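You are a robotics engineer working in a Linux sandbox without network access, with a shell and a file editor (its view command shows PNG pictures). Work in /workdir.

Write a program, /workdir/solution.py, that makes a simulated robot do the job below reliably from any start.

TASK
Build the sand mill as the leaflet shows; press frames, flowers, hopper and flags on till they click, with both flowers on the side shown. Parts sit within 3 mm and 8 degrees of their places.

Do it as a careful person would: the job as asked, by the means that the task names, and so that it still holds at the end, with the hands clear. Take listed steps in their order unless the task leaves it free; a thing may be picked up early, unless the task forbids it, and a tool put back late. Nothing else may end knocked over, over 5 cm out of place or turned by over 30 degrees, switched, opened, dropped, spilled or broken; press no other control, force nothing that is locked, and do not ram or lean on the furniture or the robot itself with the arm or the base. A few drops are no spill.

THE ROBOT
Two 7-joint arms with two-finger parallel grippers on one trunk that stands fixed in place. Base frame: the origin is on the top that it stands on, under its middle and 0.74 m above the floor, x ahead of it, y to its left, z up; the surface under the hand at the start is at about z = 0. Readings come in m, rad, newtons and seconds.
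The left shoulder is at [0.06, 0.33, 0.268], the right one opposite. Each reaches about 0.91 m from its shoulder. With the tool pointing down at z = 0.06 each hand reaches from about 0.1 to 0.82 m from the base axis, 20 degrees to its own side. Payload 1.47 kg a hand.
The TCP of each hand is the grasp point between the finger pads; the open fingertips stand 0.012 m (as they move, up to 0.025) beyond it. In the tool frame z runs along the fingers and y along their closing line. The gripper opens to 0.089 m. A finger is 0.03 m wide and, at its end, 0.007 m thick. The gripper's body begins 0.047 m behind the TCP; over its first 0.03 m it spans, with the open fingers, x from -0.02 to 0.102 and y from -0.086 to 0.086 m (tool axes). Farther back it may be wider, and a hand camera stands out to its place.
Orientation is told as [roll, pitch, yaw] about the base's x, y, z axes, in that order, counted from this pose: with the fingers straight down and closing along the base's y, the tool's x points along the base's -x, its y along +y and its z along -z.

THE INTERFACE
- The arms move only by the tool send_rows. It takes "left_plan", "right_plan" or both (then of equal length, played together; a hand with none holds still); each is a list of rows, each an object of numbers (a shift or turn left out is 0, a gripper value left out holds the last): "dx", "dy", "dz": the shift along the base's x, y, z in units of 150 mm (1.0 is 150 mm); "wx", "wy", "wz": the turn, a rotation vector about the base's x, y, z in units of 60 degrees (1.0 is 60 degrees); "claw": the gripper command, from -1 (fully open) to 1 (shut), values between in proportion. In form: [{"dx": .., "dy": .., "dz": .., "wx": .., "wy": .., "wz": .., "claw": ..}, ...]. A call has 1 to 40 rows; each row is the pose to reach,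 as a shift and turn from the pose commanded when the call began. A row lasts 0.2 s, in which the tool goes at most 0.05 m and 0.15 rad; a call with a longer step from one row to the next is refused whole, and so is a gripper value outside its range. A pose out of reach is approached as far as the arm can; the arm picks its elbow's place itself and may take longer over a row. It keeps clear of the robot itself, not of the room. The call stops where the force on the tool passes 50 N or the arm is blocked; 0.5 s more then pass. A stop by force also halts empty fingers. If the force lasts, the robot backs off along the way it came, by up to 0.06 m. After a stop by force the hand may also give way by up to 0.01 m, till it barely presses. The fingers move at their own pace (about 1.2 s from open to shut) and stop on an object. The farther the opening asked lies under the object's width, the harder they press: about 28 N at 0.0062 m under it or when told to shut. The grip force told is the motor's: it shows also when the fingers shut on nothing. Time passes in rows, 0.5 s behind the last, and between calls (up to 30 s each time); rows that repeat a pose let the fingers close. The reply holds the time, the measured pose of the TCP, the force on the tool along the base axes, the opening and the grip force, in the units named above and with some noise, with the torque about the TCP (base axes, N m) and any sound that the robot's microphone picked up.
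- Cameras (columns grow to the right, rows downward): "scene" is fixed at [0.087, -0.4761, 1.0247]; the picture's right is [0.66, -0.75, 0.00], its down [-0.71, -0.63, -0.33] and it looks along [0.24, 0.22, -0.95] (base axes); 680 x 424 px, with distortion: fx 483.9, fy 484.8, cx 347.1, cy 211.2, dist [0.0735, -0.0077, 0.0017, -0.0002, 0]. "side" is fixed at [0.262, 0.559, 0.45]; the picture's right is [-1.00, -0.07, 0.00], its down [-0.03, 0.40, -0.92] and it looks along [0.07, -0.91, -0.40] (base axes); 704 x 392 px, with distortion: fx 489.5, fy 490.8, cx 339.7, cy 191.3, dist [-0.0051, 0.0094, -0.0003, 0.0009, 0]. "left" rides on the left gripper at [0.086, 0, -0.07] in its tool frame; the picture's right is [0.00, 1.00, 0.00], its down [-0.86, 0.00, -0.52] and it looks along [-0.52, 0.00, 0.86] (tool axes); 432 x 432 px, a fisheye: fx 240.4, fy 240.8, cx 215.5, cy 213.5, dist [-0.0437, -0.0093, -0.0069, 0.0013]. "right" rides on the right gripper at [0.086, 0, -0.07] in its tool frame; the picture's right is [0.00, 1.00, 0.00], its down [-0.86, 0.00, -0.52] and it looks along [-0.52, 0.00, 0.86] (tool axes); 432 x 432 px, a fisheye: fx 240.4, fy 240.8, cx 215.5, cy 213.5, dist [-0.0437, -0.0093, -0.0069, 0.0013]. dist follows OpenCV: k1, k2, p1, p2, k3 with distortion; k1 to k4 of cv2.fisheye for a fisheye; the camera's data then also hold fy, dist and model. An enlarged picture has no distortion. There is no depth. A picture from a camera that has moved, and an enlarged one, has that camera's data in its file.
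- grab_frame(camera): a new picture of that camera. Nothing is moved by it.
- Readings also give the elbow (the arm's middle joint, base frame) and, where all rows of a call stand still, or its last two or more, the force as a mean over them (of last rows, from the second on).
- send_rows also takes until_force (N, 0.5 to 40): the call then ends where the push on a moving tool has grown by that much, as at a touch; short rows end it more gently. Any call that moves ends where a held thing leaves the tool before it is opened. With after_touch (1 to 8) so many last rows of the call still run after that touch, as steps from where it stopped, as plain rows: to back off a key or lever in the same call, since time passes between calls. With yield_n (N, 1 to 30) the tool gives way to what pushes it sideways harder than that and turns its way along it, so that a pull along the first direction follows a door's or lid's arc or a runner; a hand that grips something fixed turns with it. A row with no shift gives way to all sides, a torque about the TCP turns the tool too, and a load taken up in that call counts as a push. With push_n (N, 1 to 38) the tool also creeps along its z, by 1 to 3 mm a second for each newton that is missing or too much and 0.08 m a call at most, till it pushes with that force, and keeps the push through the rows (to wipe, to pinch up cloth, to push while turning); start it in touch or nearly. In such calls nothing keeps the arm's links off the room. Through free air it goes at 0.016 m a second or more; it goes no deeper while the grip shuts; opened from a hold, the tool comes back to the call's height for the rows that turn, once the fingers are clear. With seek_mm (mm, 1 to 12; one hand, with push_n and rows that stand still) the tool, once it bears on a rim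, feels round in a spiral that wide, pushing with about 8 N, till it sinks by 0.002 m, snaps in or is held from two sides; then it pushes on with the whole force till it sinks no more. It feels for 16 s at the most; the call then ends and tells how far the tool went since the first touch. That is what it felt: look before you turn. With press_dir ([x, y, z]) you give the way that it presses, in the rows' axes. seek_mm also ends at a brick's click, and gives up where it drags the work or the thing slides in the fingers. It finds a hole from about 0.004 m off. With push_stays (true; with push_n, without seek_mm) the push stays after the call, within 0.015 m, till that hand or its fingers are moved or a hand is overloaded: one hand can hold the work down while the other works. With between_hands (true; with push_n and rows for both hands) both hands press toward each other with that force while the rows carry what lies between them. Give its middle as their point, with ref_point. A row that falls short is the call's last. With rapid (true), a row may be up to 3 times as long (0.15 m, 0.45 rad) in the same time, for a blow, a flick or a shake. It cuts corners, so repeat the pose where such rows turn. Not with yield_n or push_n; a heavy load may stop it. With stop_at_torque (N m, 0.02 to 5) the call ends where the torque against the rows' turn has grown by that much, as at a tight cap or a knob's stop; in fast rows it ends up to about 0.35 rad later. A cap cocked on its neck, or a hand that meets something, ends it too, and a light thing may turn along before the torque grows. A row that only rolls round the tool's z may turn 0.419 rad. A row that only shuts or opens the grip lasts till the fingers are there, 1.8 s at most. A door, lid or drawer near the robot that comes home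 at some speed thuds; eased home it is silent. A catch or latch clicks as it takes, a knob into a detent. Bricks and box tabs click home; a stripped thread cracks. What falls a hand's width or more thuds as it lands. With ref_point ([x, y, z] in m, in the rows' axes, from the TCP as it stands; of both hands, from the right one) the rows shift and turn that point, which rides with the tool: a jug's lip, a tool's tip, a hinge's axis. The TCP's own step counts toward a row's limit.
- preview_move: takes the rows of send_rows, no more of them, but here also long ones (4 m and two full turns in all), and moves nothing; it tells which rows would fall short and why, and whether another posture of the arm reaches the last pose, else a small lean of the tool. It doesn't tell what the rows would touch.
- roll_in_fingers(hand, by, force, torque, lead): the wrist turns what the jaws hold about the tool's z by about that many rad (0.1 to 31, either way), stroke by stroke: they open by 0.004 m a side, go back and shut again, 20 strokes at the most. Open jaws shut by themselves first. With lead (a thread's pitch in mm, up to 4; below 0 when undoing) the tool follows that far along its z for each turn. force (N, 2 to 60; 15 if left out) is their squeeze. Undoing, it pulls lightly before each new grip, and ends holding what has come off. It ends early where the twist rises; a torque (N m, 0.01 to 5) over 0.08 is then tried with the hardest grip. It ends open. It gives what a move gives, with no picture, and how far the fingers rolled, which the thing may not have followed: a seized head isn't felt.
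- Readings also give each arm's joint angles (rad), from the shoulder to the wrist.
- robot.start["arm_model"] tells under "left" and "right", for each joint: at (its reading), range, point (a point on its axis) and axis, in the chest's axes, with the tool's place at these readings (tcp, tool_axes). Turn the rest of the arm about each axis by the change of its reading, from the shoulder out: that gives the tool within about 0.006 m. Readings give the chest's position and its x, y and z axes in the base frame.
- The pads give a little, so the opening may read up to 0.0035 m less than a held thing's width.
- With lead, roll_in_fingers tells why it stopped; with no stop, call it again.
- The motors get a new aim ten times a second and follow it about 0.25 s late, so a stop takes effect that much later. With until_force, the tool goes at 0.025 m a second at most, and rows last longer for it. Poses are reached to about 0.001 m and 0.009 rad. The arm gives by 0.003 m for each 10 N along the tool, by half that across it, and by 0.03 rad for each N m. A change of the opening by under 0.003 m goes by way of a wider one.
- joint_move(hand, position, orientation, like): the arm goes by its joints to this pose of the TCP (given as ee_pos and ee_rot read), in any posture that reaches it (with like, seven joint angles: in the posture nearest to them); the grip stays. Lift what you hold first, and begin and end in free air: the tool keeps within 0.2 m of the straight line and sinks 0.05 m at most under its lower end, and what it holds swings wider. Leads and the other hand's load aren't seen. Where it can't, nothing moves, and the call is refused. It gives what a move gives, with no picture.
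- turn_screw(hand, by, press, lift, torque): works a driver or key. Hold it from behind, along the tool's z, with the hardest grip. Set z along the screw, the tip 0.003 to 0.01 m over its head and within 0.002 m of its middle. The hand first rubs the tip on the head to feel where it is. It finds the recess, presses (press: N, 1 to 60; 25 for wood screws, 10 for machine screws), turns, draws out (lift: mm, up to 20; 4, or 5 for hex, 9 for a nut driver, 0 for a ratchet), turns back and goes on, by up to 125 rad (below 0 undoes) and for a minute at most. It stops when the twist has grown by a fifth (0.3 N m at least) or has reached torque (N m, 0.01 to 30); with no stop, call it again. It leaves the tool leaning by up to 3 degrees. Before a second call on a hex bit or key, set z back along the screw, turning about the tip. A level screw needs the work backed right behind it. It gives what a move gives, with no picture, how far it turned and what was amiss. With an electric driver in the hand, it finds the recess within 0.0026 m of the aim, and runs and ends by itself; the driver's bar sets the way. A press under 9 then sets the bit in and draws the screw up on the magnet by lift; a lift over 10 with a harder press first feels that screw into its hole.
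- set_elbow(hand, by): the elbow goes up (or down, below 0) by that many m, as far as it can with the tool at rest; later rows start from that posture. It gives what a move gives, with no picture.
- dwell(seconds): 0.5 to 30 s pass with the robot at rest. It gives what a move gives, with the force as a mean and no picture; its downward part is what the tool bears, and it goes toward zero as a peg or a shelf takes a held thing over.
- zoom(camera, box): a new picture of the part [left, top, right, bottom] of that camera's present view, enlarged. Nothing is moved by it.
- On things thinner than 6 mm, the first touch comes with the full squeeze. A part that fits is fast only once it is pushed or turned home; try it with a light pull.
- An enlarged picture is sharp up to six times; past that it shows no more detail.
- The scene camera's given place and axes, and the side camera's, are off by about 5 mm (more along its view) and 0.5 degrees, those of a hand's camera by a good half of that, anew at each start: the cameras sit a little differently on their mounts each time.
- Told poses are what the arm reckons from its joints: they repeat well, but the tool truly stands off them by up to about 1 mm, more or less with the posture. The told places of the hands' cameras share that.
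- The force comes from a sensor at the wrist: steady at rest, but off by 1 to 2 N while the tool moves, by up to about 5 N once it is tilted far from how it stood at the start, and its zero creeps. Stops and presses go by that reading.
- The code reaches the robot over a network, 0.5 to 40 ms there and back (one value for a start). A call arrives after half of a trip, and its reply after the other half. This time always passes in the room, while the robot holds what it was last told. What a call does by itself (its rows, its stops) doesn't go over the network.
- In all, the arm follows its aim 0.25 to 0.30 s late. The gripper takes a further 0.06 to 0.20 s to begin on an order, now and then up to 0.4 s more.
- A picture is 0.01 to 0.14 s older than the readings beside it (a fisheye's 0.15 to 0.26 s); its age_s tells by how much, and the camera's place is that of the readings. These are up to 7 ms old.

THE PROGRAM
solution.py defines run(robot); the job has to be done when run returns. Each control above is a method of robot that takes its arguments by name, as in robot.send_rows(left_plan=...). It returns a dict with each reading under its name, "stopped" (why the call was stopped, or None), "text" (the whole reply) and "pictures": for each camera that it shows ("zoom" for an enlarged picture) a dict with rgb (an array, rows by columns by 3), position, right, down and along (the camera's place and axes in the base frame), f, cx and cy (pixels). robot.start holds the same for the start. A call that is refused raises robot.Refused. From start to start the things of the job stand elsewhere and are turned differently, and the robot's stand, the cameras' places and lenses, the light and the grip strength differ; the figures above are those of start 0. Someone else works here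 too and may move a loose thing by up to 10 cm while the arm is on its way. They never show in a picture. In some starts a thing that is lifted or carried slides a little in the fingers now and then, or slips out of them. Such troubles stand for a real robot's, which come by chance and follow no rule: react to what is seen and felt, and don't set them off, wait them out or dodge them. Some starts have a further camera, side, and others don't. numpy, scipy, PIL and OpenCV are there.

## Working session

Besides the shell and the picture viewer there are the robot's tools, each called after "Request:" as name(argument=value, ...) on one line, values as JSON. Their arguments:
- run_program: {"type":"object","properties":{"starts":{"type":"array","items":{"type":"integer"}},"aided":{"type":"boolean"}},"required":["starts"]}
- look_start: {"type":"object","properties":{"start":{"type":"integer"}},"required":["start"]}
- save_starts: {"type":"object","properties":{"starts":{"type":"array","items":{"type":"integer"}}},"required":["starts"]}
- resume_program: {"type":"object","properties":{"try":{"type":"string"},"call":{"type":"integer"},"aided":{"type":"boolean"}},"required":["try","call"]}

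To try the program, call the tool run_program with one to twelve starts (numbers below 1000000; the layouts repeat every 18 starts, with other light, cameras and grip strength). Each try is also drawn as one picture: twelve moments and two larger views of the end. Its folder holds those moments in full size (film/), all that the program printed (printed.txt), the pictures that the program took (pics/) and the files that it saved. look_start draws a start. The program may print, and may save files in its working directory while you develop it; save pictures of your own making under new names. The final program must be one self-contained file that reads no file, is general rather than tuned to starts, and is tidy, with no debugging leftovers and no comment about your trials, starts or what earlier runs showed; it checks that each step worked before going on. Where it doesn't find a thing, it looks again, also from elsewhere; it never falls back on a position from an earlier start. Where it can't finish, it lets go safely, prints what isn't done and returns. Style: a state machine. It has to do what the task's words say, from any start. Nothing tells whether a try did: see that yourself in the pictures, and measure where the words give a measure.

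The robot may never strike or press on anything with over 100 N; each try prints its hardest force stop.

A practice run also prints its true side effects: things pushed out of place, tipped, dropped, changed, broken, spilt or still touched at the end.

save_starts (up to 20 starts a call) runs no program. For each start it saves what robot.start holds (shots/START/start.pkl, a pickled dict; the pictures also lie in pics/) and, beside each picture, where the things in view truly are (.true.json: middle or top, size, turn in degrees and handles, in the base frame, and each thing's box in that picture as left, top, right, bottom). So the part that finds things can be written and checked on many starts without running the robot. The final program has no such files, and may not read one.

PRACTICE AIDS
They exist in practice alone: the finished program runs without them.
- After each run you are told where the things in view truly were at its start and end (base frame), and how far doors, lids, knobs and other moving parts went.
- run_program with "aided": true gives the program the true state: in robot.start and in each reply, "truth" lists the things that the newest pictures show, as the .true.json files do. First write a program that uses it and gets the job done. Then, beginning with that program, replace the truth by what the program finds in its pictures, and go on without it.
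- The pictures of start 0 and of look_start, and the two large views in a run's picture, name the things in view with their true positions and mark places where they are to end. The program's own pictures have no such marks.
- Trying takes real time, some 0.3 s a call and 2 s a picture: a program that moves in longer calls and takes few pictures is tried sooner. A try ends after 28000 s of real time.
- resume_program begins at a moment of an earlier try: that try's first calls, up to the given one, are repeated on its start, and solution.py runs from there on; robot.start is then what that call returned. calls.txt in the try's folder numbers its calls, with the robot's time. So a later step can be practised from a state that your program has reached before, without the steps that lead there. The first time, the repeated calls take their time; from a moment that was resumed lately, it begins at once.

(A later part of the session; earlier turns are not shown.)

```bash
cd /workdir; cat src/f_hand.py src/l_look.py
```

```text
# ---------------------------------------------------------------------------
# Driving the robot
# ---------------------------------------------------------------------------

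class Trouble(Exception):
    """A step did not go as planned."""


class Lost(Trouble):
    """Something is not where it was thought to be."""


class Refusal(Trouble):
    """The robot would not do as it was told."""


class Hand:
    """One arm with its gripper and camera."""

    def __init__(self, rig, name):
        self.rig, self.name = rig, name
        start = rig.robot.start
        self.arm = Arm(start["arm_model"][name], pose(start["chest position"], np.array(start["chest axes"]).T))
        self.camera = Camera()
        self.first_view, self.first_pose = View(start["pictures"][name], self.camera), self.pose
        self.mount = inv(self.pose) @ self.first_view.told
        self.aim = self.pose
        self.exit = None                         # while it is in among things, the pose by which it gets out
        self.load, self.hold = None, np.eye(4)   # the part in the fingers, and its pose in the tool frame

    def reading(self, what):
        return np.array(self.rig.readings[f"{self.name}_{what}"], float)

    @property
    def other(self):
        return self.rig.hands[self is self.rig.hands[0]]

    @property
    def pose(self):
        return pose(self.reading("ee_pos"), Rotation.from_euler("xyz", self.reading("ee_rot")).as_matrix()) @ TOOL_DOWN

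    @property
    def posture(self):
        return self.reading("joint angles")

    @property
    def width(self):
        return float(np.clip(self.reading("width"), 0, WIDE_OPEN))

    @property
    def force(self):
        return self.reading("wrist_force")

    def tool_balls(self):
        """Balls that hold the gripper and its load, in the tool frame."""
        balls = box_balls(gripper_boxes(self.width), 36 * MM)
        if self.load:
            skin = apply(self.hold, self.load.kind.skin)
            balls = np.r_[balls, [(*point, 10 * MM) for point in skin[spread(skin, 20 * MM)]]]
        return balls

    def balls(self, postures=None):
        """Balls that hold arm, gripper and load in all those postures, or as they are now."""
        postures = self.posture if postures is None else postures
        tool = balls_at(self.arm.tool_at(postures), self.tool_balls())
        return np.concatenate([self.arm.balls(postures), tool], -2).reshape(-1, 4)

    def looking(self, target, azimuth, elevation, distance):
        """The tool's pose that lets the camera look at the target. The azimuth counts toward the hand's own side."""
        axes = (turn(EZ * azimuth * DEG * -self.arm.mirror) @ turn(EY * elevation * DEG))[:3, [1, 2, 0]]
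        return pose(target - axes[:, 2] * distance, axes) @ inv(self.mount)

    def view_from(self, tool):
        """What the camera's geometry would be with the tool at that pose."""
        view = self.first_view.copy()
        view.told = tool @ self.mount
        return view

    def rows(self, poses, width=None):
        """The poses as an argument of send_rows."""
        plan = []
        for T in poses:
            by, vector = gap(self.aim, T)
            plan.append(dict(zip(("dx", "dy", "dz", "wx", "wy", "wz"), np.r_[by / 0.15, vector / (60 * DEG)].tolist())))
            if width is not None:
                plan[-1]["claw"] = float(np.clip(1 - 2 * width / WIDE_OPEN, -1, 1))
        return {f"{self.name}_plan": plan}

    def lift_off(self, width):
        """End a push: let the strain go where the tool stands, and back away along the fingers."""
        poses = [self.pose, self.pose @ shift(z=-4 * MM), self.pose @ shift(z=-10 * MM)]
        self.aim = self.pose if self.rig.call("send_rows", **self.rows(poses, width))["stopped"] else poses[-1]

    def glide(self, goal, step=15 * MM, width=None, **options):
        """Go straight to the goal. Tells whether a touch that the options wait for ended it."""
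        for _ in range(6):
            poses = line(self.aim, goal, step, 0.1)
            stopped = self.rig.call("send_rows", **self.rows(poses[:40], width), **options)["stopped"]
            if not stopped:
                self.aim = poses[:40][-1]
                if len(poses) <= 40:
                    return False
            elif "as much as was asked" in stopped:
                way = unit(gap(self.aim, goal)[0])
                self.aim = moved(self.aim, way * (gap(self.aim, self.pose)[0] @ way))
                return True
            else:
                self.aim = self.pose
                if self.load or "left the tool" not in stopped:
                    break
        raise Lost(f"the {self.name} hand was stopped: {stopped}")

    def feel(self, goal, force=3, step=1 * MM):
        """Go gently toward the goal till the tool touches something. Tells how much of the way is left."""
        self.glide(goal, step, until_force=force)
        return norm(gap(self.aim, goal)[0])

    def grip(self, width):
        self.rig.call("send_rows", **self.rows([self.aim] * 2, width))

    def jump(self, posture, goal):
        """Go by the joints to the goal, in about that posture."""
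        angles = Rotation.from_matrix((goal @ TOOL_DOWN)[:3, :3]).as_euler("xyz")
        reply = self.rig.call("joint_move", hand=self.name, position=goal[:3, 3].tolist(),
                              orientation=angles.tolist(), like=np.asarray(posture).tolist())
        self.aim = self.pose if reply["stopped"] else goal
        if reply["stopped"]:
            raise Lost(f"the {self.name} arm was stopped: {reply['stopped']}")

    def bearing(self, T, force):
        """The aim at which the yielding arm stands at pose T while its fingertips push with that force."""
        return moved(T, *self.arm.give(self.posture, force, T[:3, 2] * tip_reach(self.width)))


class Rig:
    """The robot: its newest readings, its hands and its cameras."""

    def __init__(self, robot):
        self.robot = robot
        self.readings = dict(robot.start)
        self.snaps = self.pops = 0   # how often joints were heard to click, and to come open again
        self.at_rest = True
        self.hands = [Hand(self, "left"), Hand(self, "right")]

    @property
    def clicks(self):
        return self.snaps - self.pops

    def call(self, control, **arguments):
        try:
            reply = getattr(self.robot, control)(**arguments)
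        except self.robot.Refused as refusal:
            raise Refusal(f"{control} was refused: {refusal}") from None
        self.readings.update(reply)
        heard = " ".join(re.findall("heard:.*", reply["text"]))
        self.snaps += heard.count("snap") + heard.count("click")
        self.pops += heard.count("pop")
        self.at_rest = control in ("dwell", "zoom", "grab_frame")
        return reply

    def step(self, aims):
        """Take some hands at once to aims close by, and let the forces settle."""
        plans = {}
        for hand, aim in aims.items():
            plans.update(hand.rows([aim] * 3))
        stopped = self.call("send_rows", **plans)["stopped"]
        for hand, aim in aims.items():
            hand.aim = hand.pose if stopped else aim

    def view(self, picture, hand):
        own, other = (apply(h.pose, box_triangles(gripper_boxes(h.width)[:end], 1 * MM))
                      for h, end in ((hand, -2), (hand.other, None)))
        balls = [h.arm.balls(h.posture) for h in self.hands]
        return View(picture, hand.camera, np.r_[own, other], np.concatenate(balls + [TRUNK_BALLS]))

    def picture(self, control, hand, **arguments):
        if not self.at_rest:
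            self.call("dwell", seconds=0.5)
        pictures = self.call(control, camera=hand.name, **arguments)["pictures"]
        return self.view(next(iter(pictures.values())), hand)

    def wide_view(self, hand):
        view = self.picture("grab_frame", hand)
        view.balance()
        return view

    def close_view(self, hand, points, margin=8 * MM):
        """An enlarged view of the points from a hand's camera, or None if it does not look their way."""
        lens = hand.view_from(hand.pose)
        rays = apply(inv(lens.pose), points)
        rays = rays[(unit(rays)[:, 2] > math.cos(50 * DEG)) & (unit(rays)[:, 1] < 0.5)]
        if len(rays) < 0.4 * len(points):
            return None
        slopes = rays[:, :2] / rays[:, 2:]
        middle, half = (slopes.min(0) + slopes.max(0)) / 2, np.ptp(slopes, axis=0).max() / 2 + margin / rays[:, 2].mean()
        ends = lens.project(apply(lens.pose, [(*(middle + (0, side * half)), 1) for side in (-1, 1)]), rim=np.inf)
        box = np.clip([ends[:, 0].mean() - 12, ends[0, 1], ends[:, 0].mean() + 12, ends[1, 1] + 1], 0, lens.size[0])
        return self.picture("zoom", hand, box=box.astype(int).tolist())


# ---------------------------------------------------------------------------
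# Looking
# ---------------------------------------------------------------------------

IN_FINGERS = (2, 0.5, 3, 0.7, 2.5, 2)             # how a held part may be off, in the tool's axes
IN_MILL = (1.5, 1.5, 0.3, 0.03, 0.03, 1)          # how the parts of the mill may be off together
OTHER_ARM = (1.5, 1.5, 1.5, 0.2, 0.2, 0.2)        # how one arm may be off the other
# For each hand the stations of a survey: x of the spot looked at and the azimuth of the look.
STATIONS = {"left": ((0.4, 0), (0.2, 150), (0.2, -140), (0.33, -70)),
            "right": ((0.2, -150), (0.4, 20), (0.18, 140), (0.33, -50))}


class Eyes:
    """Keeps the world's model true to the pictures."""

    def __init__(self, rig, world):
        self.rig, self.world = rig, world
        self.surveys = 0
        self.stale = True   # whether something has gone astray since the last survey

    def close_views(self, points, worker=None, margin=8 * MM):
        """Enlarged views of the points from both hands. Places in them count as the working hand reckons them."""
        views = []
        for hand in self.rig.hands:
            view = self.rig.close_view(hand, points, margin)
            if view:
                view.sigma = OTHER_ARM if hand.other is worker else view.sigma
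                views.append(view)
        return views

    def stations(self):
        """Take the hands from station to station over the table, and yield the hand that has got to one."""
        world, (left, right) = self.world, self.rig.hands
        middle = (world.low[1] + 0.35) / 2
        visit(world, left, [left.looking(np.array([0.3, 0.25, 0]), azimuth, 70, 0.48) for azimuth in (-20, 20, -60)])
        for hand, ys in ((right, np.linspace(middle, world.low[1] + 0.2, 4)), (left, np.linspace(0.3, middle + 0.1, 4))):
            for y, (x, azimuth) in zip(ys, STATIONS[hand.name]):
                azimuth += 50 * self.surveys
                if visit(world, hand, [hand.looking(np.array([x, y, 0]), azimuth + aside, elevation, 0.46 / math.sin(elevation * DEG))
                                       for aside in (0, 30, -30, 60, -60) for elevation in (72, 62)]):
                    yield hand

    def green_view(self, hand, view):
        """An enlarged picture of the largest green patch in a hand's view."""
        boxes = cv2.connectedComponentsWithStats(view.mask("green").astype(np.uint8))[2][1:]
        if not len(boxes):
            return []
        left, top, width, height, _ = boxes[boxes[:, 4].argmax()].tolist()
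        box = np.clip([left - 12, top - 12, left + width + 12, top + height + 12], 0, view.size[0])
        return [self.rig.picture("zoom", hand, box=box.tolist())]

    def calibrate(self, base, wide, close):
        """Learn how the hands' cameras sit, from the base seen from all round and from each hand's own fingers."""
        bodies = [body_of(base, 5)] + [Body([(FINGERS, hand.first_pose)], (0.3, 0.2, 0.4, 0.2, 0.2, 0.2), only_in=hand.first_view)
                                       for hand in self.rig.hands]
        for views, reach in ((wide, 8 * MM), (close, 3 * MM), (close, 1.5 * MM)):
            fit(bodies, views + [hand.first_view for hand in self.rig.hands], reach=reach,
                cameras=[hand.camera for hand in self.rig.hands])
            bodies[0] = best_fit(BASE, [bodies[0].pose, bodies[0].pose @ turn(EZ * math.pi)], views, [])
        base.pose = bodies[0].pose

    def survey(self):
        """Look the whole table over, and find the mill and the loose parts."""
        world, wide, close = self.world, [], []
        for hand in self.stations():
            wide.append(self.rig.wide_view(hand))
            close += [] if world.fixtures else self.green_view(hand, wide[-1])
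        self.surveys += 1
        if len(wide) < 4:
            raise Lost("the hands could not get round the table")
        if not world.fixtures:
            world.low, world.high = table_corners(wide)
        region = (VOLUME[..., 2] < 0.11) & (world.wall_gaps(VOLUME) > 0) & (VOLUME[..., 0] > world.low[0]) & (VOLUME[..., 1] < 0.55)
        for hand in self.rig.hands:
            region &= np.linalg.norm((VOLUME - hand.arm.shoulder)[..., :2], axis=-1) > 0.07
        for part in world.mill:
            region |= np.linalg.norm(VOLUME - part.middle, axis=-1) < 0.1
        if not world.fixtures:
            base = Finder(wide, region).find(BASE)
            if not base:
                raise Lost("the base was not found")
            self.calibrate(base, wide, close)
            world.loose = [base]
        finder = Finder(wide, region, self.close_views)
        self.take_stock(finder)
        if not world.fixtures:
            self.find_fixtures(finder)
        self.stale = False

    def take_stock(self, finder):
        """Keep what is still where it was, and search for the rest of the kit."""
        world = self.world
        if world.mill and not finder.confirms(world.mill[0], world.mill[1:]):
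            base = finder.find(BASE)
            if not base:
                raise Lost("the base was not found")
            world.site = finder.found.pop().pose
        sure = [part for part in world.mill + world.loose
                if finder.confirms(part, [other for other in world.things if norm(other.middle - part.middle) > 0])]
        doubtful = [seat for seat in world.seats
                    if seat.filled and not any(norm(part.middle - world.seated(seat).middle) == 0 for part in sure)]
        for part in sure:
            finder.note(part)
        world.loose = [part for part in world.loose if part in sure]
        known = [part.kind for part in world.mill + world.loose + [hand.load for hand in self.rig.hands if hand.load]]
        finds = [(kind, finder.find(kind)) for kind in KIT for _ in range(kind.count - known.count(kind))]
        world.loose += [part for _, part in finds if part]
        for seat in doubtful:
            stray = finder.find(seat.kind)
            if stray and norm(stray.middle - world.seated(seat).middle) > 6 * MM:
                world.loose.append(stray)
                seat.filled = False
        missing = [kind.name for kind, part in finds if not part]
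        if missing and (self.surveys < 2 or not world.fixtures):
            raise Lost("not found: " + ", ".join(missing))

    def find_fixtures(self, finder):
        """Place the leaflet, the holders of the frames and of the tools, and whatever else stands about."""
        world = self.world
        places = {kind: [part.pose[:3, 3] * (1, 1, 0) for part in world.loose if part.kind is kind] for kind in KIT}
        rack = Part(RACK, pose(np.mean(places[TALL_FRAME] + places[SHORT_FRAME], 0)))
        stand = Part(STAND, pose(np.mean(places[SPADE] + places[RAKE], 0)))
        world.fixtures = [finder.leaflet(world.loose[0]), rack, stand]
        finder.note(world.fixtures[0])
        world.clutter = finder.clutter((0.16, world.low[1] + 0.03), world.high - 0.03)
        world.ground = 0.0

    def measure(self, bodies, views, others):
        """Fit the bodies, and make sure that the pictures do show them there."""
        for reach in (3 * MM, 7 * MM):
            fit(bodies, views, others, reach)
            cover = triangles_of([piece for body in bodies for piece in body.pieces] + others)
            doubtful = [body for body in bodies if body.score < max(0.42, 1.05 - colour_share(body.pieces, views, cover))]
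            if not doubtful:
                return
        raise Lost(f"the {doubtful[0].pieces[0][0].name} is not where it was expected")

    def locate(self, hand, part):
        """Measure a loose part's pose anew for the hand that is above it. If that fails, the part is forgotten."""
        body = body_of(part)
        self.world.loose.remove(part)
        self.measure([body], self.close_views(part.skin, hand, 12 * MM), near(self.world.things, part.middle, 0.2))
        part.pose = body.pose
        self.world.loose.append(part)

    def held(self, hand):
        return Body([(hand.load.kind, hand.pose @ hand.hold)], IN_FINGERS, hand.pose @ shift(z=15 * MM))

    def offered(self, hand):
        """The pose of the part that the other hand holds out, as this hand reckons it."""
        body = self.held(hand.other)
        body.sigma = np.hypot(body.sigma, 1)
        self.measure([body], self.close_views(apply(body.pose, hand.other.load.kind.skin), hand, 12 * MM), [])
        return body.pose

    def bearers(self, seat, site):
        """What bears a seat as a body, and the rest of the mill."""
        filled = [other for other in self.world.seats if other.filled]
        body = Body([(other.kind, site @ other.local) for other in seat.bearers], IN_MILL, pose((site @ seat.local)[:3, 3]))
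        return body, [(other.kind, site @ other.local) for other in filled if other not in seat.bearers and other is not seat]

    def sight(self, hand, seat, site):
        """Measure how a hand holds its part. Returns the site that the seat's bearers tell."""
        held, (bearers, rest) = self.held(hand), self.bearers(seat, site)
        points = np.r_[apply(held.pose, seat.kind.skin), apply(site @ seat.local, seat.kind.skin)]
        self.measure([held, bearers], self.close_views(points, hand, 30 * MM), rest)
        hand.hold = inv(hand.pose) @ held.pose
        return bearers.pose @ inv(seat.bearers[0].local)

    def inspect(self, hand, seat):
        """Measure the part that should be in a seat. Returns it, and the site that its bearers tell."""
        part, (bearers, rest) = self.world.seated(seat), self.bearers(seat, self.world.site)
        body = Body([part.piece], (2, 2, 2, 3, 3, 3))
        self.measure([body, bearers], self.close_views(part.skin, hand, 30 * MM), rest)
        return Part(seat.kind, body.pose), bearers.pose @ inv(seat.bearers[0].local)

    def watch(self, hand, pieces, avoid):
        """Put a hand where it sees the pieces well, from another side than the working hand does."""
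        worker = hand.other
        points = np.concatenate([apply(T, kind.skin[spread(kind.skin, kind.radius / 5)]) for kind, T in pieces])
        target = points.mean(0)
        cover = np.r_[triangles_of(pieces + near(self.world.things, target, 0.2)),
                      apply(worker.pose, box_triangles(gripper_boxes(worker.width)))]
        first_ray = unit(target - (worker.pose @ worker.mount)[:3, 3])

        def merit(tool):
            view = hand.view_from(tool)
            view.balls, ray = worker.arm.balls(worker.posture), target - view.eye
            ahead = unit(ray) @ view.pose[:3, 2] > math.cos(20 * DEG)
            crossing = min(0.8, norm(np.cross(unit(ray), first_ray)))
            return ahead * view.shows(points, cover).mean() * crossing / max(0.35, norm(ray))

        tools = [hand.looking(target, azimuth, elevation, distance) for azimuth in (-90, -60, -120, -30, -150, -5)
                 for elevation in (20, 32, 45) for distance in (0.34, 0.26, 0.42)]
        merits = np.array([merit(tool) for tool in tools])
        present = 1.4 * merit(hand.pose)
        visit(self.world, hand, [tools[i] for i in np.argsort(-merits) if merits[i] > present], avoid)
```

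```bash
cd /workdir; cat src/c_parts.py src/h_world.py; cat o3.sh o4.sh x/dev.py
```

```text
# ---------------------------------------------------------------------------
# The kit's parts, drawn in millimetres. Each part's origin is where it seats.
# ---------------------------------------------------------------------------

def in_metres(mesh):
    return Mesh(mesh.triangles * MM, mesh.edges * np.array([MM, MM, 1, 1])[:, None])


def base_mesh():
    wall = [(1.1, 0), (0, 10.5), (0.45, 11.55), (1.5, 12), (2.55, 11.55), (3, 10.5), (3.3, 5.5), (3.9, 4.4), (5, 4)]
    tray = loft([(oblong(80 - d, 57.5 - d, 12 - d), z) for d, z in wall])
    slot = prism(oblong(9, 30), 4, 16) + hole(oblong(4.45, 20.45), 16)
    socket = prism(circle(9), 4, 28) + hole(circle(4.3), 28)
    return tray + slot.copies((-30, 30)) + socket.copies((-62, 62), (40,))


def frame_mesh(tenon, notch, top):
    outline = mirrored([(tenon, -10), (tenon, 0), (27.8, 0), (23.8, notch), (27.8, top),
                        (12, top), (3.8, notch + 11.5), (3.8, notch)])
    peg = lathe((2.95, top), (2.95, top + 5.6), (1.8, top + 7.2), n=12)
    return slab(outline, 3.85) + peg.copies((-21, 21))


def wheel_mesh(r):
    discs = prism(circle(r, 32), -19, -17) + prism(circle(r, 32), 17, 19)
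    paddles = prism(circle(r - 2, 8), -17, 17).edgeless()
    short_end = lathe((2, -36), (3, -34.5), (3, -25), (6.5, -25), (6.5, -19), n=16)
    long_end = lathe((6.5, 19), (6.5, 25), (3, 25), (3, 45.5), (2, 47), n=16)
    return discs + paddles + short_end + long_end


def plate_mesh(collar, bore, opening, opening_x):
    mesh = prism(oblong(50, 29), 0, 12) + prism(circle(collar), 12, 16)
    for z, collar_z, facing in ((12, 16, 1), (0, 0, -1)):
        mesh += hole(circle(bore), collar_z, facing) + hole(opening, z, facing).copies((-opening_x, opening_x))
        mesh += hole(circle(3.65, 12), z, facing).copies((-30, 30), (-21, 21))
    return mesh


def flower_mesh():
    petal = np.linspace(-90 * DEG, 90 * DEG, 9)[:-1]
    outline = np.array([[12.75 * math.cos(b) + 7.3 * math.cos(a + b), 12.75 * math.sin(b) + 7.3 * math.sin(a + b)]
                        for b in np.arange(6) * 60 * DEG for a in petal])
    return prism(circle(7.4), 0, 9) + prism(outline, 9, 14) + prism(circle(9), 14, 15) + hole(circle(6), 15)


def hopper_mesh():
    return lathe((6.8, 0), (7.8, 1.5), (7.8, 9), (13.4, 9), (29.1, 31.2), (29.1, 47), (26.6, 47),
                 (26.6, 35.2), (20.5, 35.2), (4.5, 9), n=32)


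def sieve_mesh():
    return prism(circle(25, 32), 0, 3.5) + lathe((6.5, 3.5), (6.5, 26), (5.1, 28), n=16)


def flag_mesh():
    pole = lathe((2, -9), (3, -7.5), (3, 0), (5.6, 0), (5.6, 3), (3.4, 3), (3.4, 72), n=16)
    return pole + slab([(2, 48.5), (25, 58.5), (2, 68.5)], 0.7).at(turn(EZ * 90 * DEG))


def handle_mesh(length):
    """A tool's handle. Its foot is hidden whenever it stands."""
    return lathe((2.8, 0), (3.8, 1.5), (3.8, 18), n=16).edgeless() + lathe((3.8, 18), (3.8, length), n=16)


def spade_mesh():
    return handle_mesh(58.8) + slab(mirrored([(7.8, 58.8), (14.5, 64), (14.5, 87.5), (6, 98)]), 1.9)


def rake_mesh():
    head = prism(oblong(15.9, 1.9), 59.7, 70.2) + prism(oblong(1.8, 1.9), 70.2, 88).copies(np.linspace(-14, 14, 4))
    return handle_mesh(59.7) + head


def spread(points, size):
    """Indices of the points thinned to one for each cube of that size."""
    return np.unique(np.round(points / size).astype(int), axis=0, return_index=True)[1]


class Kind:
    """One kind of part: its colour and shape, how many turns about z leave it alike (0: any)
    and which of its directions may point down when it lies or stands still."""

    def __init__(self, name, colour, mesh, folds, rests, count=1):
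        self.name, self.colour, self.folds, self.count = name, colour, folds, count
        self.mesh = in_metres(mesh)
        edges = self.mesh.edges
        pieces = np.maximum(1, np.round(np.linalg.norm(edges[:, 1] - edges[:, 0], axis=1) / (1.8 * MM))).astype(int)
        share = np.concatenate([(np.arange(n) + 0.5) / n for n in pieces])[:, None]
        edges = np.repeat(edges, pieces, 0)
        self.edge_points = edges[:, 0] * (1 - share) + edges[:, 1] * share
        self.edge_ways = np.concatenate([unit(edges[:, 1:2] - edges[:, :1]), edges[:, 2:]], 1)
        skin = []
        for corners in self.mesh.triangles:
            n = math.ceil(np.linalg.norm(corners - np.roll(corners, 1, 0), axis=1).max() / (2 * MM))
            i, j = np.triu_indices(n + 1)
            skin.append(np.c_[i, j - i, n - j] / n @ corners)
        skin = np.concatenate([self.mesh.triangles.reshape(-1, 3)] + skin)
        self.skin = skin[spread(skin, 3 * MM)]
        self.middle = (skin.min(0) + skin.max(0)) / 2
        self.radius = float(np.linalg.norm(skin - self.middle, axis=1).max())
        hull = ConvexHull(self.mesh.triangles.reshape(-1, 3))
        self.corners = hull.points[hull.vertices]
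        self.twins = np.array([turn(EZ * a) for a in np.linspace(0, 2 * math.pi, folds or 24, endpoint=False)])
        self.rests = [turn(swing(unit(down), -EZ)) for down in rests]

    def nearest_twin(self, T, like):
        """Of the poses that look the same as T, the one turned most like another."""
        between = T[:3, :3].T @ like[:3, :3]
        angle = math.atan2(between[1, 0] - between[0, 1], between[0, 0] + between[1, 1])
        if self.folds:
            angle = round(angle * self.folds / (2 * math.pi)) * 2 * math.pi / self.folds
        return T @ turn(EZ * angle)

    def miss(self, T, goal):
        """By how far and by what angle a pose is off the goal."""
        by, vector = gap(T, self.nearest_twin(goal, T))
        return norm(by), norm(vector)


BASE = Kind("base", "green", base_mesh(), 1, [-EZ])
TALL_FRAME = Kind("blue frame", "blue", frame_mesh(19.8, 36.6, 79.8), 2, [EY, -EZ], count=2)
SHORT_FRAME = Kind("teal frame", "teal", frame_mesh(10.8, 27.8, 61.8), 2, [EY, -EZ], count=2)
BIG_WHEEL = Kind("yellow wheel", "yellow", wheel_mesh(32), 0, [EY, (0, 1, -1.8), (0, 1, 1.1)])
SMALL_WHEEL = Kind("orange wheel", "orange", wheel_mesh(24), 0, [EY, (0, 1, -1.3), (0, 1, 0.8)])
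FLOOR = Kind("floor", "white", plate_mesh(16, 13, oblong(4.5, 11.5), 30), 2, [-EZ, EZ, EY])
ROOF = Kind("roof", "purple", plate_mesh(12, 8.6, circle(3.5, 12), 42), 2, [-EZ, EZ, EY])
FLOWER = Kind("flower", "pink", flower_mesh(), 6, [-EZ, EZ, (0, 1, -1.3)], count=2)
HOPPER = Kind("hopper", "red", hopper_mesh(), 0, [-EZ, EZ, (0, 1, -0.72)])
SIEVE = Kind("sieve", "white", sieve_mesh(), 0, [-EZ, (0, 1, 0.82)])
FLAG = Kind("flag", "yellow", flag_mesh(), 1, [(1, 0.12, 0.03), (-1, 0.12, 0.03)], count=2)
SPADE = Kind("spade", "red", spade_mesh(), 2, [EY, -EZ])
RAKE = Kind("rake", "blue", rake_mesh(), 2, [EY, -EZ])
RACK = Kind("rack", "wood", prism(oblong(36, 98), 0, 16), 2, [-EZ])
STAND = Kind("stand", "wood", prism(oblong(95, 52) - (45, 0), 0, 22) + prism(oblong(28, 28) + (60, 139), 0, 14), 1, [-EZ])
LEAFLET = Kind("leaflet", "white", prism(oblong(1, 210), 9, 307).at(turn(EY * 30 * DEG)), 1, [-EZ])
KIT = [BASE, ROOF, FLOOR, BIG_WHEEL, SMALL_WHEEL, HOPPER, TALL_FRAME, SHORT_FRAME, SIEVE, FLOWER, SPADE, RAKE, FLAG]
# Parts that stand upright in or on a holder, and how high their origin is there.
HELD_AT = {TALL_FRAME: 16 * MM, SHORT_FRAME: 16 * MM, SPADE: 4 * MM, RAKE: 4 * MM, FLOWER: 22 * MM}


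@dataclass(eq=False)
class Part:
    kind: Kind
    pose: np.ndarray
    setbacks: tuple = ()   # the errands for it that went wrong
    asides: int = 0        # how often it has been set aside

    @property
    def piece(self):
        return self.kind, self.pose

    @property
    def skin(self):
        return apply(self.pose, self.kind.skin)

    @property
    def middle(self):
        return apply(self.pose, self.kind.middle)

    @property
    def in_holder(self):
        return self.pose[2, 2] > 0.85 and abs(self.pose[2, 3] - HELD_AT.get(self.kind, math.inf)) < 0.42 * self.kind.radius


# ---------------------------------------------------------------------------
# What stands where
# ---------------------------------------------------------------------------

def best_run(values):
    """First and last index of the run of values with the greatest sum."""
    sums = np.r_[0, np.cumsum(values)]
    end = int(np.argmax(sums - np.minimum.accumulate(sums)))
    return int(np.argmin(sums[:end + 1])), end - 1


def table_corners(views):
    """The least and the greatest x and y of the table's top."""
    xs, ys = np.arange(-0.4, 1.0, 4 * MM), np.arange(-1.3, 1.3, 2 * MM)
    labels = np.array([view.read(view.labels, lattice(xs, ys, [0])[:, :, 0], COLOURS.index("dark")) for view in views])
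    wood, wall = ((labels == COLOURS.index(name)).sum(0) for name in ("wood", "other"))
    table = 2 * wood > wall
    right, left = best_run(table[(xs > 0.1) & (xs < 0.6)].mean(0) - 0.2)
    near, far = best_run(table[:, right:left].mean(1) - 0.1)
    return np.array([xs[near], ys[right]]), np.array([xs[far], ys[left]])


@dataclass(eq=False)
class Seat:
    """A part's place in the mill."""

    kind: Kind
    local: np.ndarray   # its pose in the base's frame
    bearers: list       # the seats of the parts that guide and bear it
    free: float         # so far out of the seat it is free of them
    drop: float = 0.0   # so far out it is let go; with 0 it is pressed in till it clicks
    filled: bool = False

    @property
    def clicks(self):
        return bool(self.bearers) and not self.drop

    @property
    def backed(self):
        """Whether pressing the part in would shove or tip the mill, were it not for the other hand."""
        return self.kind in (FLOWER, FLAG)


def leaflet_seats():
    """The seats in the leaflet's order. The base's sockets are on its +y side, and the flowers go on +x."""
    seats = []

    def add(kind, place, bearers, free, drop=0, axes=np.eye(4)):
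        seats.append(Seat(kind, pose(np.array(place) * MM) @ axes, bearers, free * MM, drop * MM))
        return seats[-1]

    across, level = turn(EZ * 90 * DEG), turn(EY * 90 * DEG)
    base = add(BASE, (0, 0, 0), [], 0)
    lower = [base] + [add(TALL_FRAME, (x, 0, 16), [base], 10, axes=across) for x in (-30, 30)]
    big_wheel = add(BIG_WHEEL, (0, 0, 55.6), lower, 51, 11, level)
    floor = add(FLOOR, (0, 0, 95.8), lower, 7.5, 5.5)
    upper = [floor] + [add(SHORT_FRAME, (x, 0, 107.8), [floor], 10, axes=across) for x in (-30, 30)]
    small_wheel = add(SMALL_WHEEL, (0, 0, 138.6), upper, 42, 11, level)
    roof = add(ROOF, (0, 0, 169.7), upper, 7.5, 5.5)
    add(FLOWER, (38, 0, 55.6), [big_wheel], 10, axes=level)
    add(FLOWER, (38, 0, 138.6), [small_wheel], 10, axes=level)
    add(RAKE, (62, 40, 5), [base], 23, 6)
    add(SPADE, (-62, 40, 5), [base], 23, 6)
    hopper = add(HOPPER, (0, 0, 176.7), [roof], 9)
    add(FLAG, (42, 0, 181.7), [roof, hopper], 9)
    add(FLAG, (-42, 0, 181.7), [roof, hopper], 9)
    add(SIEVE, (0, 0, 212), [roof, hopper], 12, 3)
    return seats


class World:
    """The table, with walls at its right and far edges, and the things on it."""

    def __init__(self, views):
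        for view in views:
            view.balance()
        self.low, self.high = table_corners(views)
        self.ground = 0.29   # all below is taken as filled until it has been looked at
        self.site = None     # where the mill is built
        self.seats = leaflet_seats()
        self.loose, self.fixtures = [], []
        self.clutter = np.zeros((0, 3))

    def but(self, **changes):
        world = copy.copy(self)
        vars(world).update(changes)
        return world

    def without(self, *parts):
        return self.but(loose=[part for part in self.loose if part not in parts])

    def before(self, seat):
        """The world with the mill built up to that seat."""
        return self.but(seats=[replace(earlier, filled=True) for earlier in self.seats[:self.seats.index(seat)]])

    def seated(self, seat):
        return Part(seat.kind, self.site @ seat.local)

    def way_out(self, seat):
        return self.site[:3, 0] if seat.kind is FLOWER else EZ

    @property
    def mill(self):
        return [self.seated(seat) for seat in self.seats if seat.filled]

    @property
    def open_seats(self):
        return [seat for seat in self.seats if not seat.filled]

    @property
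    def things(self):
        return self.mill + self.loose + self.fixtures

    def points(self):
        return np.concatenate([self.clutter] + [part.skin for part in self.things])

    def wall_gaps(self, points):
        return np.minimum(points[..., 1] - self.low[1], self.high[0] - points[..., 0])


# compact log: sh o3.sh run [from-regex] [to-regex]
sh o.sh $1 | sed -n "/${2:-.}/,/${3:-ZZZZ}/p" | sed 's/ q\[[^]]*\]//; s/stopped in row.*as was asked.*/STOP/; s/ t=[0-9.]* cpu [0-9.]*//; s/send_rows *//; s/until_force=/u/' | cut -c1-170
# summary of runs: sh o4.sh prefix
for d in runs/$1*; do echo "--- $d"; python3 - $d <<'PY'
import sys,re
o=[];cpu=0
for l in open(sys.argv[1]+'/out.txt'):
    m=re.search(r'cpu ([\d.]+)',l);cpu+=float(m[1]) if m else 0
    if l.startswith('=='):
        w=l.split();st=w[2]
        if st=='PICK_UP': o.append('| '+w[1]+':'+re.sub(r'ight|eft|seat |frame |wheel ','',l.split(None,5)[5].split('(')[0]).strip().replace('None','ASIDE'))
        elif st not in('PLAN','INSERT','INSPECT','PUT_DOWN','HAND_OVER'): o.append(w[1]+':'+st)
    elif 'heard' in l: o.append(l.split()[0]+'<'+','.join(re.findall('snap|pop|click|thud|crack',l.split('heard')[1]))+'>')
    elif l.startswith('!!'): o.append('\n  '+l.strip()[:150]+'\n')
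    elif 'CHECK' in l: o.append('%s/%s'%re.search(r'([\d.]+) mm ([\d.]+) deg',l).groups())
    elif l.startswith('Traceback'): o.append('TRACEBACK')
print(*o,'cpu %d'%cpu)
PY
done
# ---- dev harness: logging, picture dumps, resume support
import builtins, pickle, time as _time, os, traceback, base64, zlib, warnings
warnings.filterwarnings('ignore',message='Gimbal');np.set_printoptions(suppress=True,precision=2,linewidth=200)
_f=open('out.txt','w')
def log(*a): builtins.print(*a,file=_f,flush=True)
def print(*a): log('!!',*a);builtins.print(*a)
def P3(T): return '(%s | %s)'%(' '.join('%.1f'%v for v in T[:3,3]/MM),' '.join('%.1f'%v for v in Rotation.from_matrix(T[:3,:3]).as_euler('xyz',degrees=True)))
def D3(A,B):
    d=gap(A,B);return '[%s | %s]'%(' '.join('%.1f'%v for v in d[0]/MM),' '.join('%.1f'%v for v in d[1]/DEG))
CAP=[1100,900];_call=Rig.call;_N=[0];_last=[_time.process_time()];JOB=[None]
def _logged(self,control,**k):
    CAP[0]-=1
    if CAP[0]<0 or _time.process_time()>CAP[1]: raise RuntimeError('CAP')
    cpu=_time.process_time()-_last[0]
    try: r=_call(self,control,**k)
    except Trouble as e:
        log('   REFUSED',control,e);raise
    _N[0]+=1;_last[0]=_time.process_time()
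    s=f"   #{_N[0]} t={self.readings['clock']} cpu {cpu:.1f} {control} {k.get('camera','')}"+' '.join(f'{a}={b}' for a,b in k.items() if a in('until_force','push_n','seek_mm','yield_n','push_stays'))
    for H in self.hands:
        h=H.name
        if k.get('hand')==h or h+'_plan' in k:
            s+=f" {h} {P3(H.pose@TOOL_DOWN)} F{r[h+'_wrist_force']} w{r[h+'_width']*1000:.1f}/{r[h+'_finger_force']:.0f}"
            if control=='joint_move': s+=" q["+' '.join('%.2f'%a for a in H.posture)+f"] dq {np.abs(H.posture-k['like']).max():.2f}"
    ex=[l for l in r['text'].split('\n') if l and not l.startswith(('left_','right_','chest','clock','left joints','right joints','truth','head pan'))] if control not in('zoom','grab_frame') else re.findall('heard.*',r['text'])
    if control not in('dwell','zoom') or ex: log(s,*ex)
    return r
Rig.call=_logged
_K=[0];_views=[None]
def dump(bodies,others):
    _K[0]+=1;ims=[];cover=triangles_of([p for b in bodies for p in b.pieces]+list(others))
    for v in _views[0][:4]:
        im=v.rgb.copy()
        for b in bodies:
            for u in v.project(Matches(v,b,cover,.001).points): cv2.circle(im,tuple(np.round(u*16).astype(int).tolist()),6,(255,0,255) if b.pieces[0][0].colour not in('pink','purple','red') else (0,255,0),-1,cv2.LINE_AA,4)
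        ims.append(cv2.resize(im,(432,432)))
    if ims: cv2.imwrite(f'fit{_K[0]:03d}.jpg',np.concatenate(ims+[0*ims[0]]*(2-len(ims)),1)[...,::-1])
    return cover
_measure=Eyes.measure
def measure(self,bodies,views,others):
    before=[b.pose for b in bodies]
    try: _measure(self,bodies,views,others)
    finally:
        cover=dump(bodies,others)
        for b,T in zip(bodies,before): log(f'  fit{_K[0]}',b.pieces[0][0].name,'s %.2f c %.2f n %d v%d'%(b.score,colour_share(b.pieces,views,cover),b.points,len(views)),P3(b.pose),'moved',D3(T,b.pose))
Eyes.measure=measure
def _wrap(cls,name,after):
    f=getattr(cls,name)
    def g(self,*a,**k):
        r=f(self,*a,**k);after(self,r,*a);return r
    setattr(cls,name,g)
_wrap(Eyes,'calibrate',lambda s,r,*a:[log('  CAM',h.name,P3(h.camera.error)) for h in s.rig.hands])
_wrap(Eyes,'sight',lambda s,r,h,*a:log('  HOLD',P3(h.hold)))
_wrap(Eyes,'inspect',lambda s,r,h,seat:log('  CHECK',seat.kind.name,'%.1f mm %.1f deg'%tuple(np.array(seat.kind.miss(r[0].pose,r[1]@seat.local))/(MM,DEG)),P3(inv(r[1])@r[0].pose)))
def _found(s,r,kind):
    log('  FIND',kind.name,r and P3(r.pose),DEBUG);DEBUG.clear()
_wrap(Finder,'find',_found)
_SV=[]
def _keep(s,r,pic,hand):
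    if not JOB[0].world.fixtures: _SV.append((hand.name,pic,r.triangles.astype(np.float32),r.balls));pickle.dump(_SV,open('sv.pkl','wb'))
_wrap(Rig,'view',_keep)
_KINDS={k.name:k for k in KIT+[RACK,STAND,LEAFLET]};SNAP={}
def snapshot(J,state):
    W=J.world;pp=lambda L:[(p.kind.name,p.pose) for p in L];e=J.errand
    SNAP['static']=dict(low=W.low,high=W.high,clutter=W.clutter.astype(np.float16),fixtures=pp(W.fixtures))
    SNAP.setdefault(_N[0],dict(state=state,site=W.site,filled=[s.filled for s in W.seats],locals=[s.local for s in W.seats],loose=pp(W.loose),clicks=J.rig.clicks,surveys=J.eyes.surveys,
      readings={k:v for k,v in J.rig.readings.items() if k.startswith(('left_','right_'))},
      hands=[(h.camera.error,h.camera.gains,h.aim,h.hold,bool(h.load)) for h in J.hands],
      errand=e and (pp([e.part])[0],W.loose.index(e.part) if e.part in W.loose else None,J.hands.index(e.hand),vars(e.grasp),e.seat and W.seats.index(e.seat),e.handed_over)))
    pickle.dump(SNAP,open('snap.pkl','wb'))
def restore(J,S,s):
    W=J.world;pp=lambda L:[Part(_KINDS[n],T) for n,T in L]
    W.low,W.high,W.clutter,W.fixtures,W.ground=S['low'],S['high'],S['clutter'].astype(float),pp(S['fixtures']),0.
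    W.site,W.loose,J.rig.snaps,J.eyes.surveys=s['site'],pp(s['loose']),s['clicks'],s['surveys']
    J.eyes.stale=False
    for a,b in zip(W.seats,s.get('locals',[])): a.local=b
    for a,b in zip(W.seats,s['filled']): a.filled=b
    e=s['errand']
    if e: J.errand=Errand(pp([e[0]])[0] if e[1] is None else W.loose[e[1]],J.hands[e[2]],Grasp(**e[3]),None if e[4] is None else W.seats[e[4]],e[5])
    for h,(h.camera.error,h.camera.gains,h.aim,h.hold,l) in zip(J.hands,s['hands']): h.load=J.errand.part if l else None
    return State[s['state']]
HOOK=[lambda J,state:None]
def _state(st):
    f=getattr(Job,st.name.lower())
    def g(self):
        e=self.errand
        log('==',_N[0],st.name,'clicks',self.rig.clicks,*([e.part.kind.name,e.hand.name,'seat',e.seat and self.world.seats.index(e.seat),'HO'*e.handed_over,P3(e.part.pose),'lean %d'%(lean(e.part.pose@e.grasp.tool)/DEG),'cost %.1f'%e.cost] if st is State.PICK_UP else []))
        snapshot(self,st.name)
        if HOOK[0](self,st): return None
        return f(self)
    setattr(Job,st.name.lower(),g)
for _s in State: _state(_s)
RESUME=None;MOST_TROUBLES=6
def run(robot):
    try:
        first=State.SURVEY
        if RESUME:
            S,s,_N[0]=pickle.loads(zlib.decompress(base64.b64decode(RESUME)))
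            st=dict(robot.start);st.update(robot.dwell(seconds=0.5));st['pictures']={h:robot.grab_frame(camera=h)['pictures'][h] for h in('left','right')};st['pictures']['scene']=st['pictures']['left'];robot.start=st;_N[0]+=3
        J=JOB[0]=Job(robot)
        if RESUME: first=restore(J,S,s)
        J.run(first)
    except Exception: log(traceback.format_exc());builtins.print('EXC',traceback.format_exc()[-300:])
```

```bash
cd /workdir; for s in 0 11 8 16; do echo "-- $s"; grep -n -E "heard|^== " runs/037_start$s/out.txt | awk '/^[0-9]+:== /{st=$0; next} {print st " :: " $0}' | sed -E 's/^[0-9]+:== //; s/ :: [0-9]+:/ :: /' | cut -c1-150 | head -0; done; sh o4.sh 037 | grep -v "Not done" | tr '|' '\n' | grep -E "<|---" | cut -c1-200
```

```text
-- 0
-- 11
-- 8
-- 16
--- runs/037_start0
 78:blue r 1 #107<snap> #108<pop> 0.9/0.3 
 113:blue r 2 #141<snap> 0.3/0.2 
 208:teal r 5 #232<snap> 0.1/0.2 
 238:teal r 6 #264<snap,pop> 0.2/0.2 
 332:flower r 9 0.8/0.3 #365<snap> 0.9/0.3 
 456:flower r 10 0.3/0.7 #490<snap> 1.8/0.3 
 559:hopper r 13 #586<snap> 0.2/0.3 
 592:flag l 14 HO 0.3/0.5 #643<snap> 0.5/2.4 
 650:flag r 15 HO 0.4/0.8 #701<snap> 0.5/3.8 
 708:sieve l 16 1.5/0.5 738:PRESS_HOME 0.1/0.1 #752<pop> #753<pop> #756<snap> #757<pop> #760<snap,snap> 
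 761:RECOVER 761:PRESS_HOME 0.1/0.1 #776<pop,pop> #782<snap> #783<pop> 
 786:RECOVER 786:PRESS_HOME 0.2/0.1 #797<snap> #798<pop,snap> #799<pop> #806<snap,snap,snap> #807<pop,pop,pop,snap> #808<pop> #810<snap> 
--- runs/037_start11
 59:blue l 1 #87<snap> 0.5/0.2 
 93:blue l 2 #121<snap> 1.1/0.3 
 189:teal l 5 #213<pop> #214<snap> #215<pop> 0.1/0.1 
 220:teal r 6 #247<snap> 0.2/0.2 
 313:flower r 9 0.5/0.1 #352<snap> 0.5/0.6 
 388:flower r 10 0.2/1.3 #426<snap> 0.9/0.3 
 493:hopper r 13 #519<snap> 0.2/0.3 
 533:flag l 14 HO 0.8/0.1 #584<snap> 0.7/0.5 
 598:flag r 15 HO 0.7/0.1 #646<snap> 0.5/0.4 
 653:sieve r 16 0.4/0.7 683:PRESS_HOME 0.5/0.1 #700<pop,pop> 
 710:RECOVER 710:PRESS_HOME 0.1/0.1 #726<snap> #727<pop> 
 736:RECOVER 736:PRESS_HOME 0.2/0.2 #747<snap> #749<pop,snap> #750<pop> #755<snap> #756<pop> 
--- runs/037_start16
 141:blue l 1 #168<snap> 0.3/0.3 
 174:blue l 2 #202<snap> 0.4/0.3 
 271:teal l 5 #296<snap,pop,pop> 0.2/0.2 
 302:teal l 6 #328<snap> 0.1/0.1 
 396:flower r 9 0.4/0.2 #431<snap> 0.7/0.6 
 497:flower r 10 1.3/0.7 #533<snap> 1.4/1.5 
 640:hopper l 13 #669<snap> 0.4/0.3 
 675:flag l 14 HO 0.5/0.4 #726<snap> 0.5/2.6 
--- runs/037_start8
 75:blue l 1 #105<snap> 0.4/0.3 
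 111:blue l 2 #139<snap> 0.3/0.1 
 250:teal l 5 #276<pop,snap,pop> 0.2/0.1 
 282:teal r 6 #313<snap> 0.4/0.3 
 381:flower r 9 0.3/0.6 #419<snap> 1.1/0.5 
 427:flower r 10 1.3/0.8 #463<snap> 
 555:hopper r 13 #584<snap,pop,pop> 0.1/0.1 
 598:flag l 14 HO 0.9/0.3 #648<snap> #649<snap> 0.2/0.6 
 691:flag r 15 HO 0.6/0.2 #746<snap,snap> 0.5/0.9 
```

```bash
cd /workdir; cat o.sh; sh o3.sh 037_start11 "== 683" | grep -v joint_move | cut -c1-140 | head -100
```

```text
d=$(ls -d runs/${1:-}* | tail -1); cut -c1-400 $d/out.txt
== 683 PLAN clicks 7
== 683 PRESS_HOME clicks 7
   #684 left (132.8 51.9 322.9 | 0.0 -38.8 -30.1) F[0.0, 0.7, 0.1] w44.9/0
   #687 left (313.5 -51.9 274.4 | 0.1 0.1 62.8) F[-0.1, 0.8, 0.0] w44.9/0
  fit76 hopper s 0.77 c 0.81 n 411 v2 (312.9 -53.9 176.8 | 0.1 0.1 62.6) moved [-0.2 -1.9 0.1 | -0.0 0.1 -0.3]
  fit76 roof s 0.72 c 0.81 n 389 v2 (313.1 -53.6 169.5 | 0.0 0.0 -86.8) moved [-0.0 -1.7 -0.2 | 0.0 -0.0 0.2]
  CHECK hopper 0.5 mm 0.1 deg (0.3 -0.2 177.1 | 0.1 0.1 149.5)
   #691 left (312.7 -53.8 253.6 | 0.1 0.1 62.8) F[0.1, 0.6, 0.1] w44.9/0
   #692 left (313.3 -53.9 249.7 | 0.1 0.1 62.8) F[0.5, 0.8, 0.0] w44.9/0
   #694 left (313.4 -53.6 248.7 | 0.1 0.1 62.8) F[-0.2, 0.9, 0.1] w44.9/0
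   #695 left (313.3 -53.7 248.0 | 0.1 0.1 62.8) F[0.1, 0.7, 0.1] w44.9/0
   #696 left (313.4 -53.7 247.9 | 0.0 0.1 62.8) F[0.2, 0.7, 2.2] w44.9/0
   #697 left (313.1 -53.6 247.8 | -0.1 0.1 62.8) F[0.4, 0.6, 5.4] w44.9/0
   #698 left (312.9 -53.3 247.7 | -0.1 -0.1 62.8) F[0.4, 0.1, 8.8] w45.3/1
   #699 left (312.9 -53.6 247.5 | -0.2 0.0 62.8) F[-0.2, 0.7, 13.2] w46.0/2
   #700 left (312.8 -53.3 247.1 | -0.3 -0.1 62.8) F[0.2, 0.5, 18.0] w46.5/4 heard: pop, pop
   #701 left (313.0 -53.5 246.9 | -0.1 0.1 62.9) F[0.9, 0.1, 25.6] w46.5/6
   #702 left (313.4 -53.8 246.1 | -0.1 -0.2 63.0) F[0.1, 0.4, 35.6] w48.1/10
   #703 left (313.6 -53.7 246.0 | 0.0 -0.1 63.0) F[-0.1, 0.3, 40.3] w47.6/12
   #704 left (313.4 -54.5 245.6 | 0.1 -0.1 63.0) F[0.2, 0.9, 40.0] w47.6/12
   #705 left (313.2 -53.3 245.5 | 0.0 -0.1 63.0) F[0.1, -0.4, 38.6] w47.6/12
   #706 left (313.3 -53.5 245.4 | 0.0 0.0 63.0) F[0.0, 0.0, 39.2] w48.1/13
   #707 left (313.0 -54.0 245.4 | -0.1 -0.0 63.0) F[1.0, 0.6, 39.4] w48.1/12
   #708 left (313.5 -54.1 245.2 | 0.0 0.0 63.0) F[0.3, 0.3, 39.7] w48.1/12
   #709 left (313.4 -53.7 254.9 | 0.0 -0.1 63.0) F[0.1, 0.8, -0.4] w48.8/0
   #710 left (312.9 -52.0 309.7 | -0.1 -0.1 63.0) F[0.0, 0.6, -0.4] w48.8/0
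!! PRESS_HOME: 4 of the joints are still open
== 710 RECOVER clicks 5
== 710 PLAN clicks 5
== 710 PRESS_HOME clicks 5
   #711 right (281.4 -236.0 286.4 | -0.1 -19.0 79.9) F[-0.5, 1.3, 0.6] w44.4/0
   #714 right (312.8 -52.5 274.6 | -0.2 -0.1 -116.9) F[0.2, 1.0, 0.3] w44.9/0
  fit77 hopper s 0.80 c 0.79 n 441 v2 (312.6 -52.1 176.4 | 0.0 -0.1 63.4) moved [-0.6 -0.2 -0.3 | 0.1 -0.0 0.4]
  fit77 roof s 0.75 c 0.83 n 491 v2 (312.5 -52.2 169.3 | 0.0 -0.0 -86.6) moved [-0.6 -0.2 -0.4 | -0.0 -0.0 0.4]
  CHECK hopper 0.1 mm 0.1 deg (-0.0 0.0 176.8 | 0.0 -0.1 150.0)
   #718 right (312.8 -52.6 252.6 | -0.2 -0.1 -116.9) F[0.1, 0.9, 0.0] w44.4/0
   #719 right (312.7 -52.5 249.7 | -0.2 -0.1 -116.9) F[0.0, 1.1, 0.4] w44.4/0
   #721 right (312.9 -52.4 248.6 | -0.2 0.0 -117.0) F[0.1, 1.0, 0.4] w44.4/0
   #722 right (312.9 -52.3 247.7 | -0.2 0.0 -117.0) F[0.4, 0.7, 0.8] w44.9/0
   #723 right (312.9 -52.2 247.6 | -0.1 -0.0 -117.0) F[0.1, 1.0, 3.0] w44.9/0
   #724 right (312.6 -52.4 247.5 | 0.0 -0.1 -117.0) F[0.4, 1.4, 4.5] w44.9/0
   #725 right (312.5 -51.8 247.4 | 0.0 0.0 -117.0) F[0.2, 0.6, 8.9] w45.3/2
   #726 right (312.2 -52.3 247.3 | 0.1 0.2 -117.0) F[-0.1, 0.4, 13.7] w45.5/2 heard: snap
   #727 right (312.2 -52.6 246.9 | 0.1 0.0 -117.0) F[0.3, 0.8, 19.5] w46.5/4 heard: pop
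   #728 right (312.3 -52.3 246.8 | 0.0 0.0 -117.0) F[-0.4, 3.0, 26.5] w46.7/6
   #729 right (312.4 -52.0 246.3 | 0.2 -0.1 -117.0) F[0.1, 0.1, 36.6] w46.7/10
   #730 right (312.6 -53.1 245.7 | 0.2 0.0 -117.0) F[-0.5, 0.9, 40.0] w47.6/11
   #731 right (312.2 -51.5 245.8 | 0.5 -0.1 -117.0) F[-0.1, -0.7, 41.5] w48.1/12
   #732 right (313.0 -52.2 245.4 | -0.1 -0.2 -117.0) F[-1.0, -0.2, 41.4] w48.1/12
   #733 right (312.1 -52.4 245.3 | 0.3 -0.1 -117.1) F[1.2, 0.1, 41.0] w48.1/12
   #734 right (312.8 -52.7 245.4 | 0.1 -0.2 -117.1) F[-0.2, 0.5, 40.9] w48.1/12
   #735 right (312.6 -52.4 255.7 | 0.1 -0.2 -117.1) F[-0.1, 0.8, 0.4] w48.3/0
   #736 right (313.0 -51.7 309.9 | 0.1 -0.2 -117.1) F[0.1, 0.7, 0.3] w48.3/0
!! PRESS_HOME: 4 of the joints are still open
== 736 RECOVER clicks 5
== 736 PLAN clicks 5
== 736 PRESS_HOME clicks 5
   #737 right (313.0 -51.7 309.9 | 0.1 -0.2 -117.1) F[-0.2, 0.9, 0.3] w44.4/0
   #739 right (313.0 -52.3 273.9 | 0.1 -0.3 -117.1) F[0.2, 0.8, 0.5] w44.4/0
  fit78 hopper s 0.79 c 0.75 n 436 v2 (313.0 -52.2 176.4 | 0.1 -0.1 63.3) moved [-0.1 -0.3 -0.3 | 0.2 -0.0 0.3]
  fit78 roof s 0.74 c 0.84 n 487 v2 (313.0 -52.3 169.2 | 0.0 -0.0 -86.6) moved [-0.1 -0.4 -0.5 | -0.0 -0.0 0.4]
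  CHECK hopper 0.2 mm 0.2 deg (-0.1 0.0 176.9 | 0.1 -0.2 149.9)
   #743 right (313.3 -52.1 253.3 | 0.1 -0.2 -117.1) F[0.1, 0.9, 0.5] w44.4/0
   #744 right (313.5 -52.1 249.0 | 0.1 -0.2 -117.2) F[0.0, 0.6, 0.2] w44.4/0
   #746 right (312.8 -52.9 248.2 | 0.1 -0.2 -117.2) F[-0.2, 0.9, 0.4] w44.4/0
   #747 right (312.9 -52.8 247.8 | 0.1 -0.1 -117.1) F[0.1, 0.8, 1.7] w44.9/0 heard: snap
   #748 right (313.1 -52.6 247.7 | 0.0 -0.1 -117.2) F[-0.4, 0.6, 4.3] w44.9/1
   #749 right (313.1 -52.3 247.4 | 0.0 -0.1 -117.1) F[-0.4, 0.6, 7.4] w44.9/0 heard: pop, snap
   #750 right (312.9 -52.4 247.1 | 0.1 0.0 -117.1) F[-0.1, 0.5, 10.7] w45.5/2 heard: pop
   #751 right (313.0 -52.2 246.9 | -0.1 -0.1 -117.2) F[0.6, 0.2, 16.0] w45.5/3
   #752 right (313.0 -52.7 246.6 | 0.1 -0.1 -117.1) F[0.0, 0.0, 22.7] w45.5/5
   #753 right (313.1 -53.1 246.1 | 0.0 0.1 -117.1) F[-0.3, 0.8, 31.0] w46.7/8
   #754 right (312.7 -52.5 245.8 | 0.2 -0.2 -117.1) F[0.2, 0.0, 41.3] w47.6/12
   #755 right (313.2 -53.1 245.9 | 0.1 -0.2 -117.1) F[-0.7, 0.9, 41.0] w48.1/12 heard: snap
   #756 right (313.0 -51.2 245.3 | 0.3 -0.3 -117.1) F[-0.5, -1.0, 40.8] w48.1/13 heard: pop
   #757 right (313.5 -52.4 245.3 | 0.0 -0.3 -117.1) F[-1.5, 0.2, 41.5] w48.3/13
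   #758 right (312.4 -52.2 245.3 | 0.3 -0.2 -117.1) F[0.1, 0.3, 40.2] w48.3/12
   #759 right (312.5 -52.3 245.2 | 0.3 -0.3 -117.1) F[-0.6, 0.7, 40.2] w48.3/12
   #760 right (312.5 -52.7 255.3 | 0.2 -0.2 -117.0) F[0.1, 1.0, 0.1] w48.8/0
   #761 right (313.2 -52.6 309.6 | 0.2 -0.2 -117.0) F[0.1, 0.6, 0.2] w48.8/0
!! PRESS_HOME: 4 of the joints are still open
== 761 FINISH clicks 5
!! Not done: 4 of the joints did not click
```

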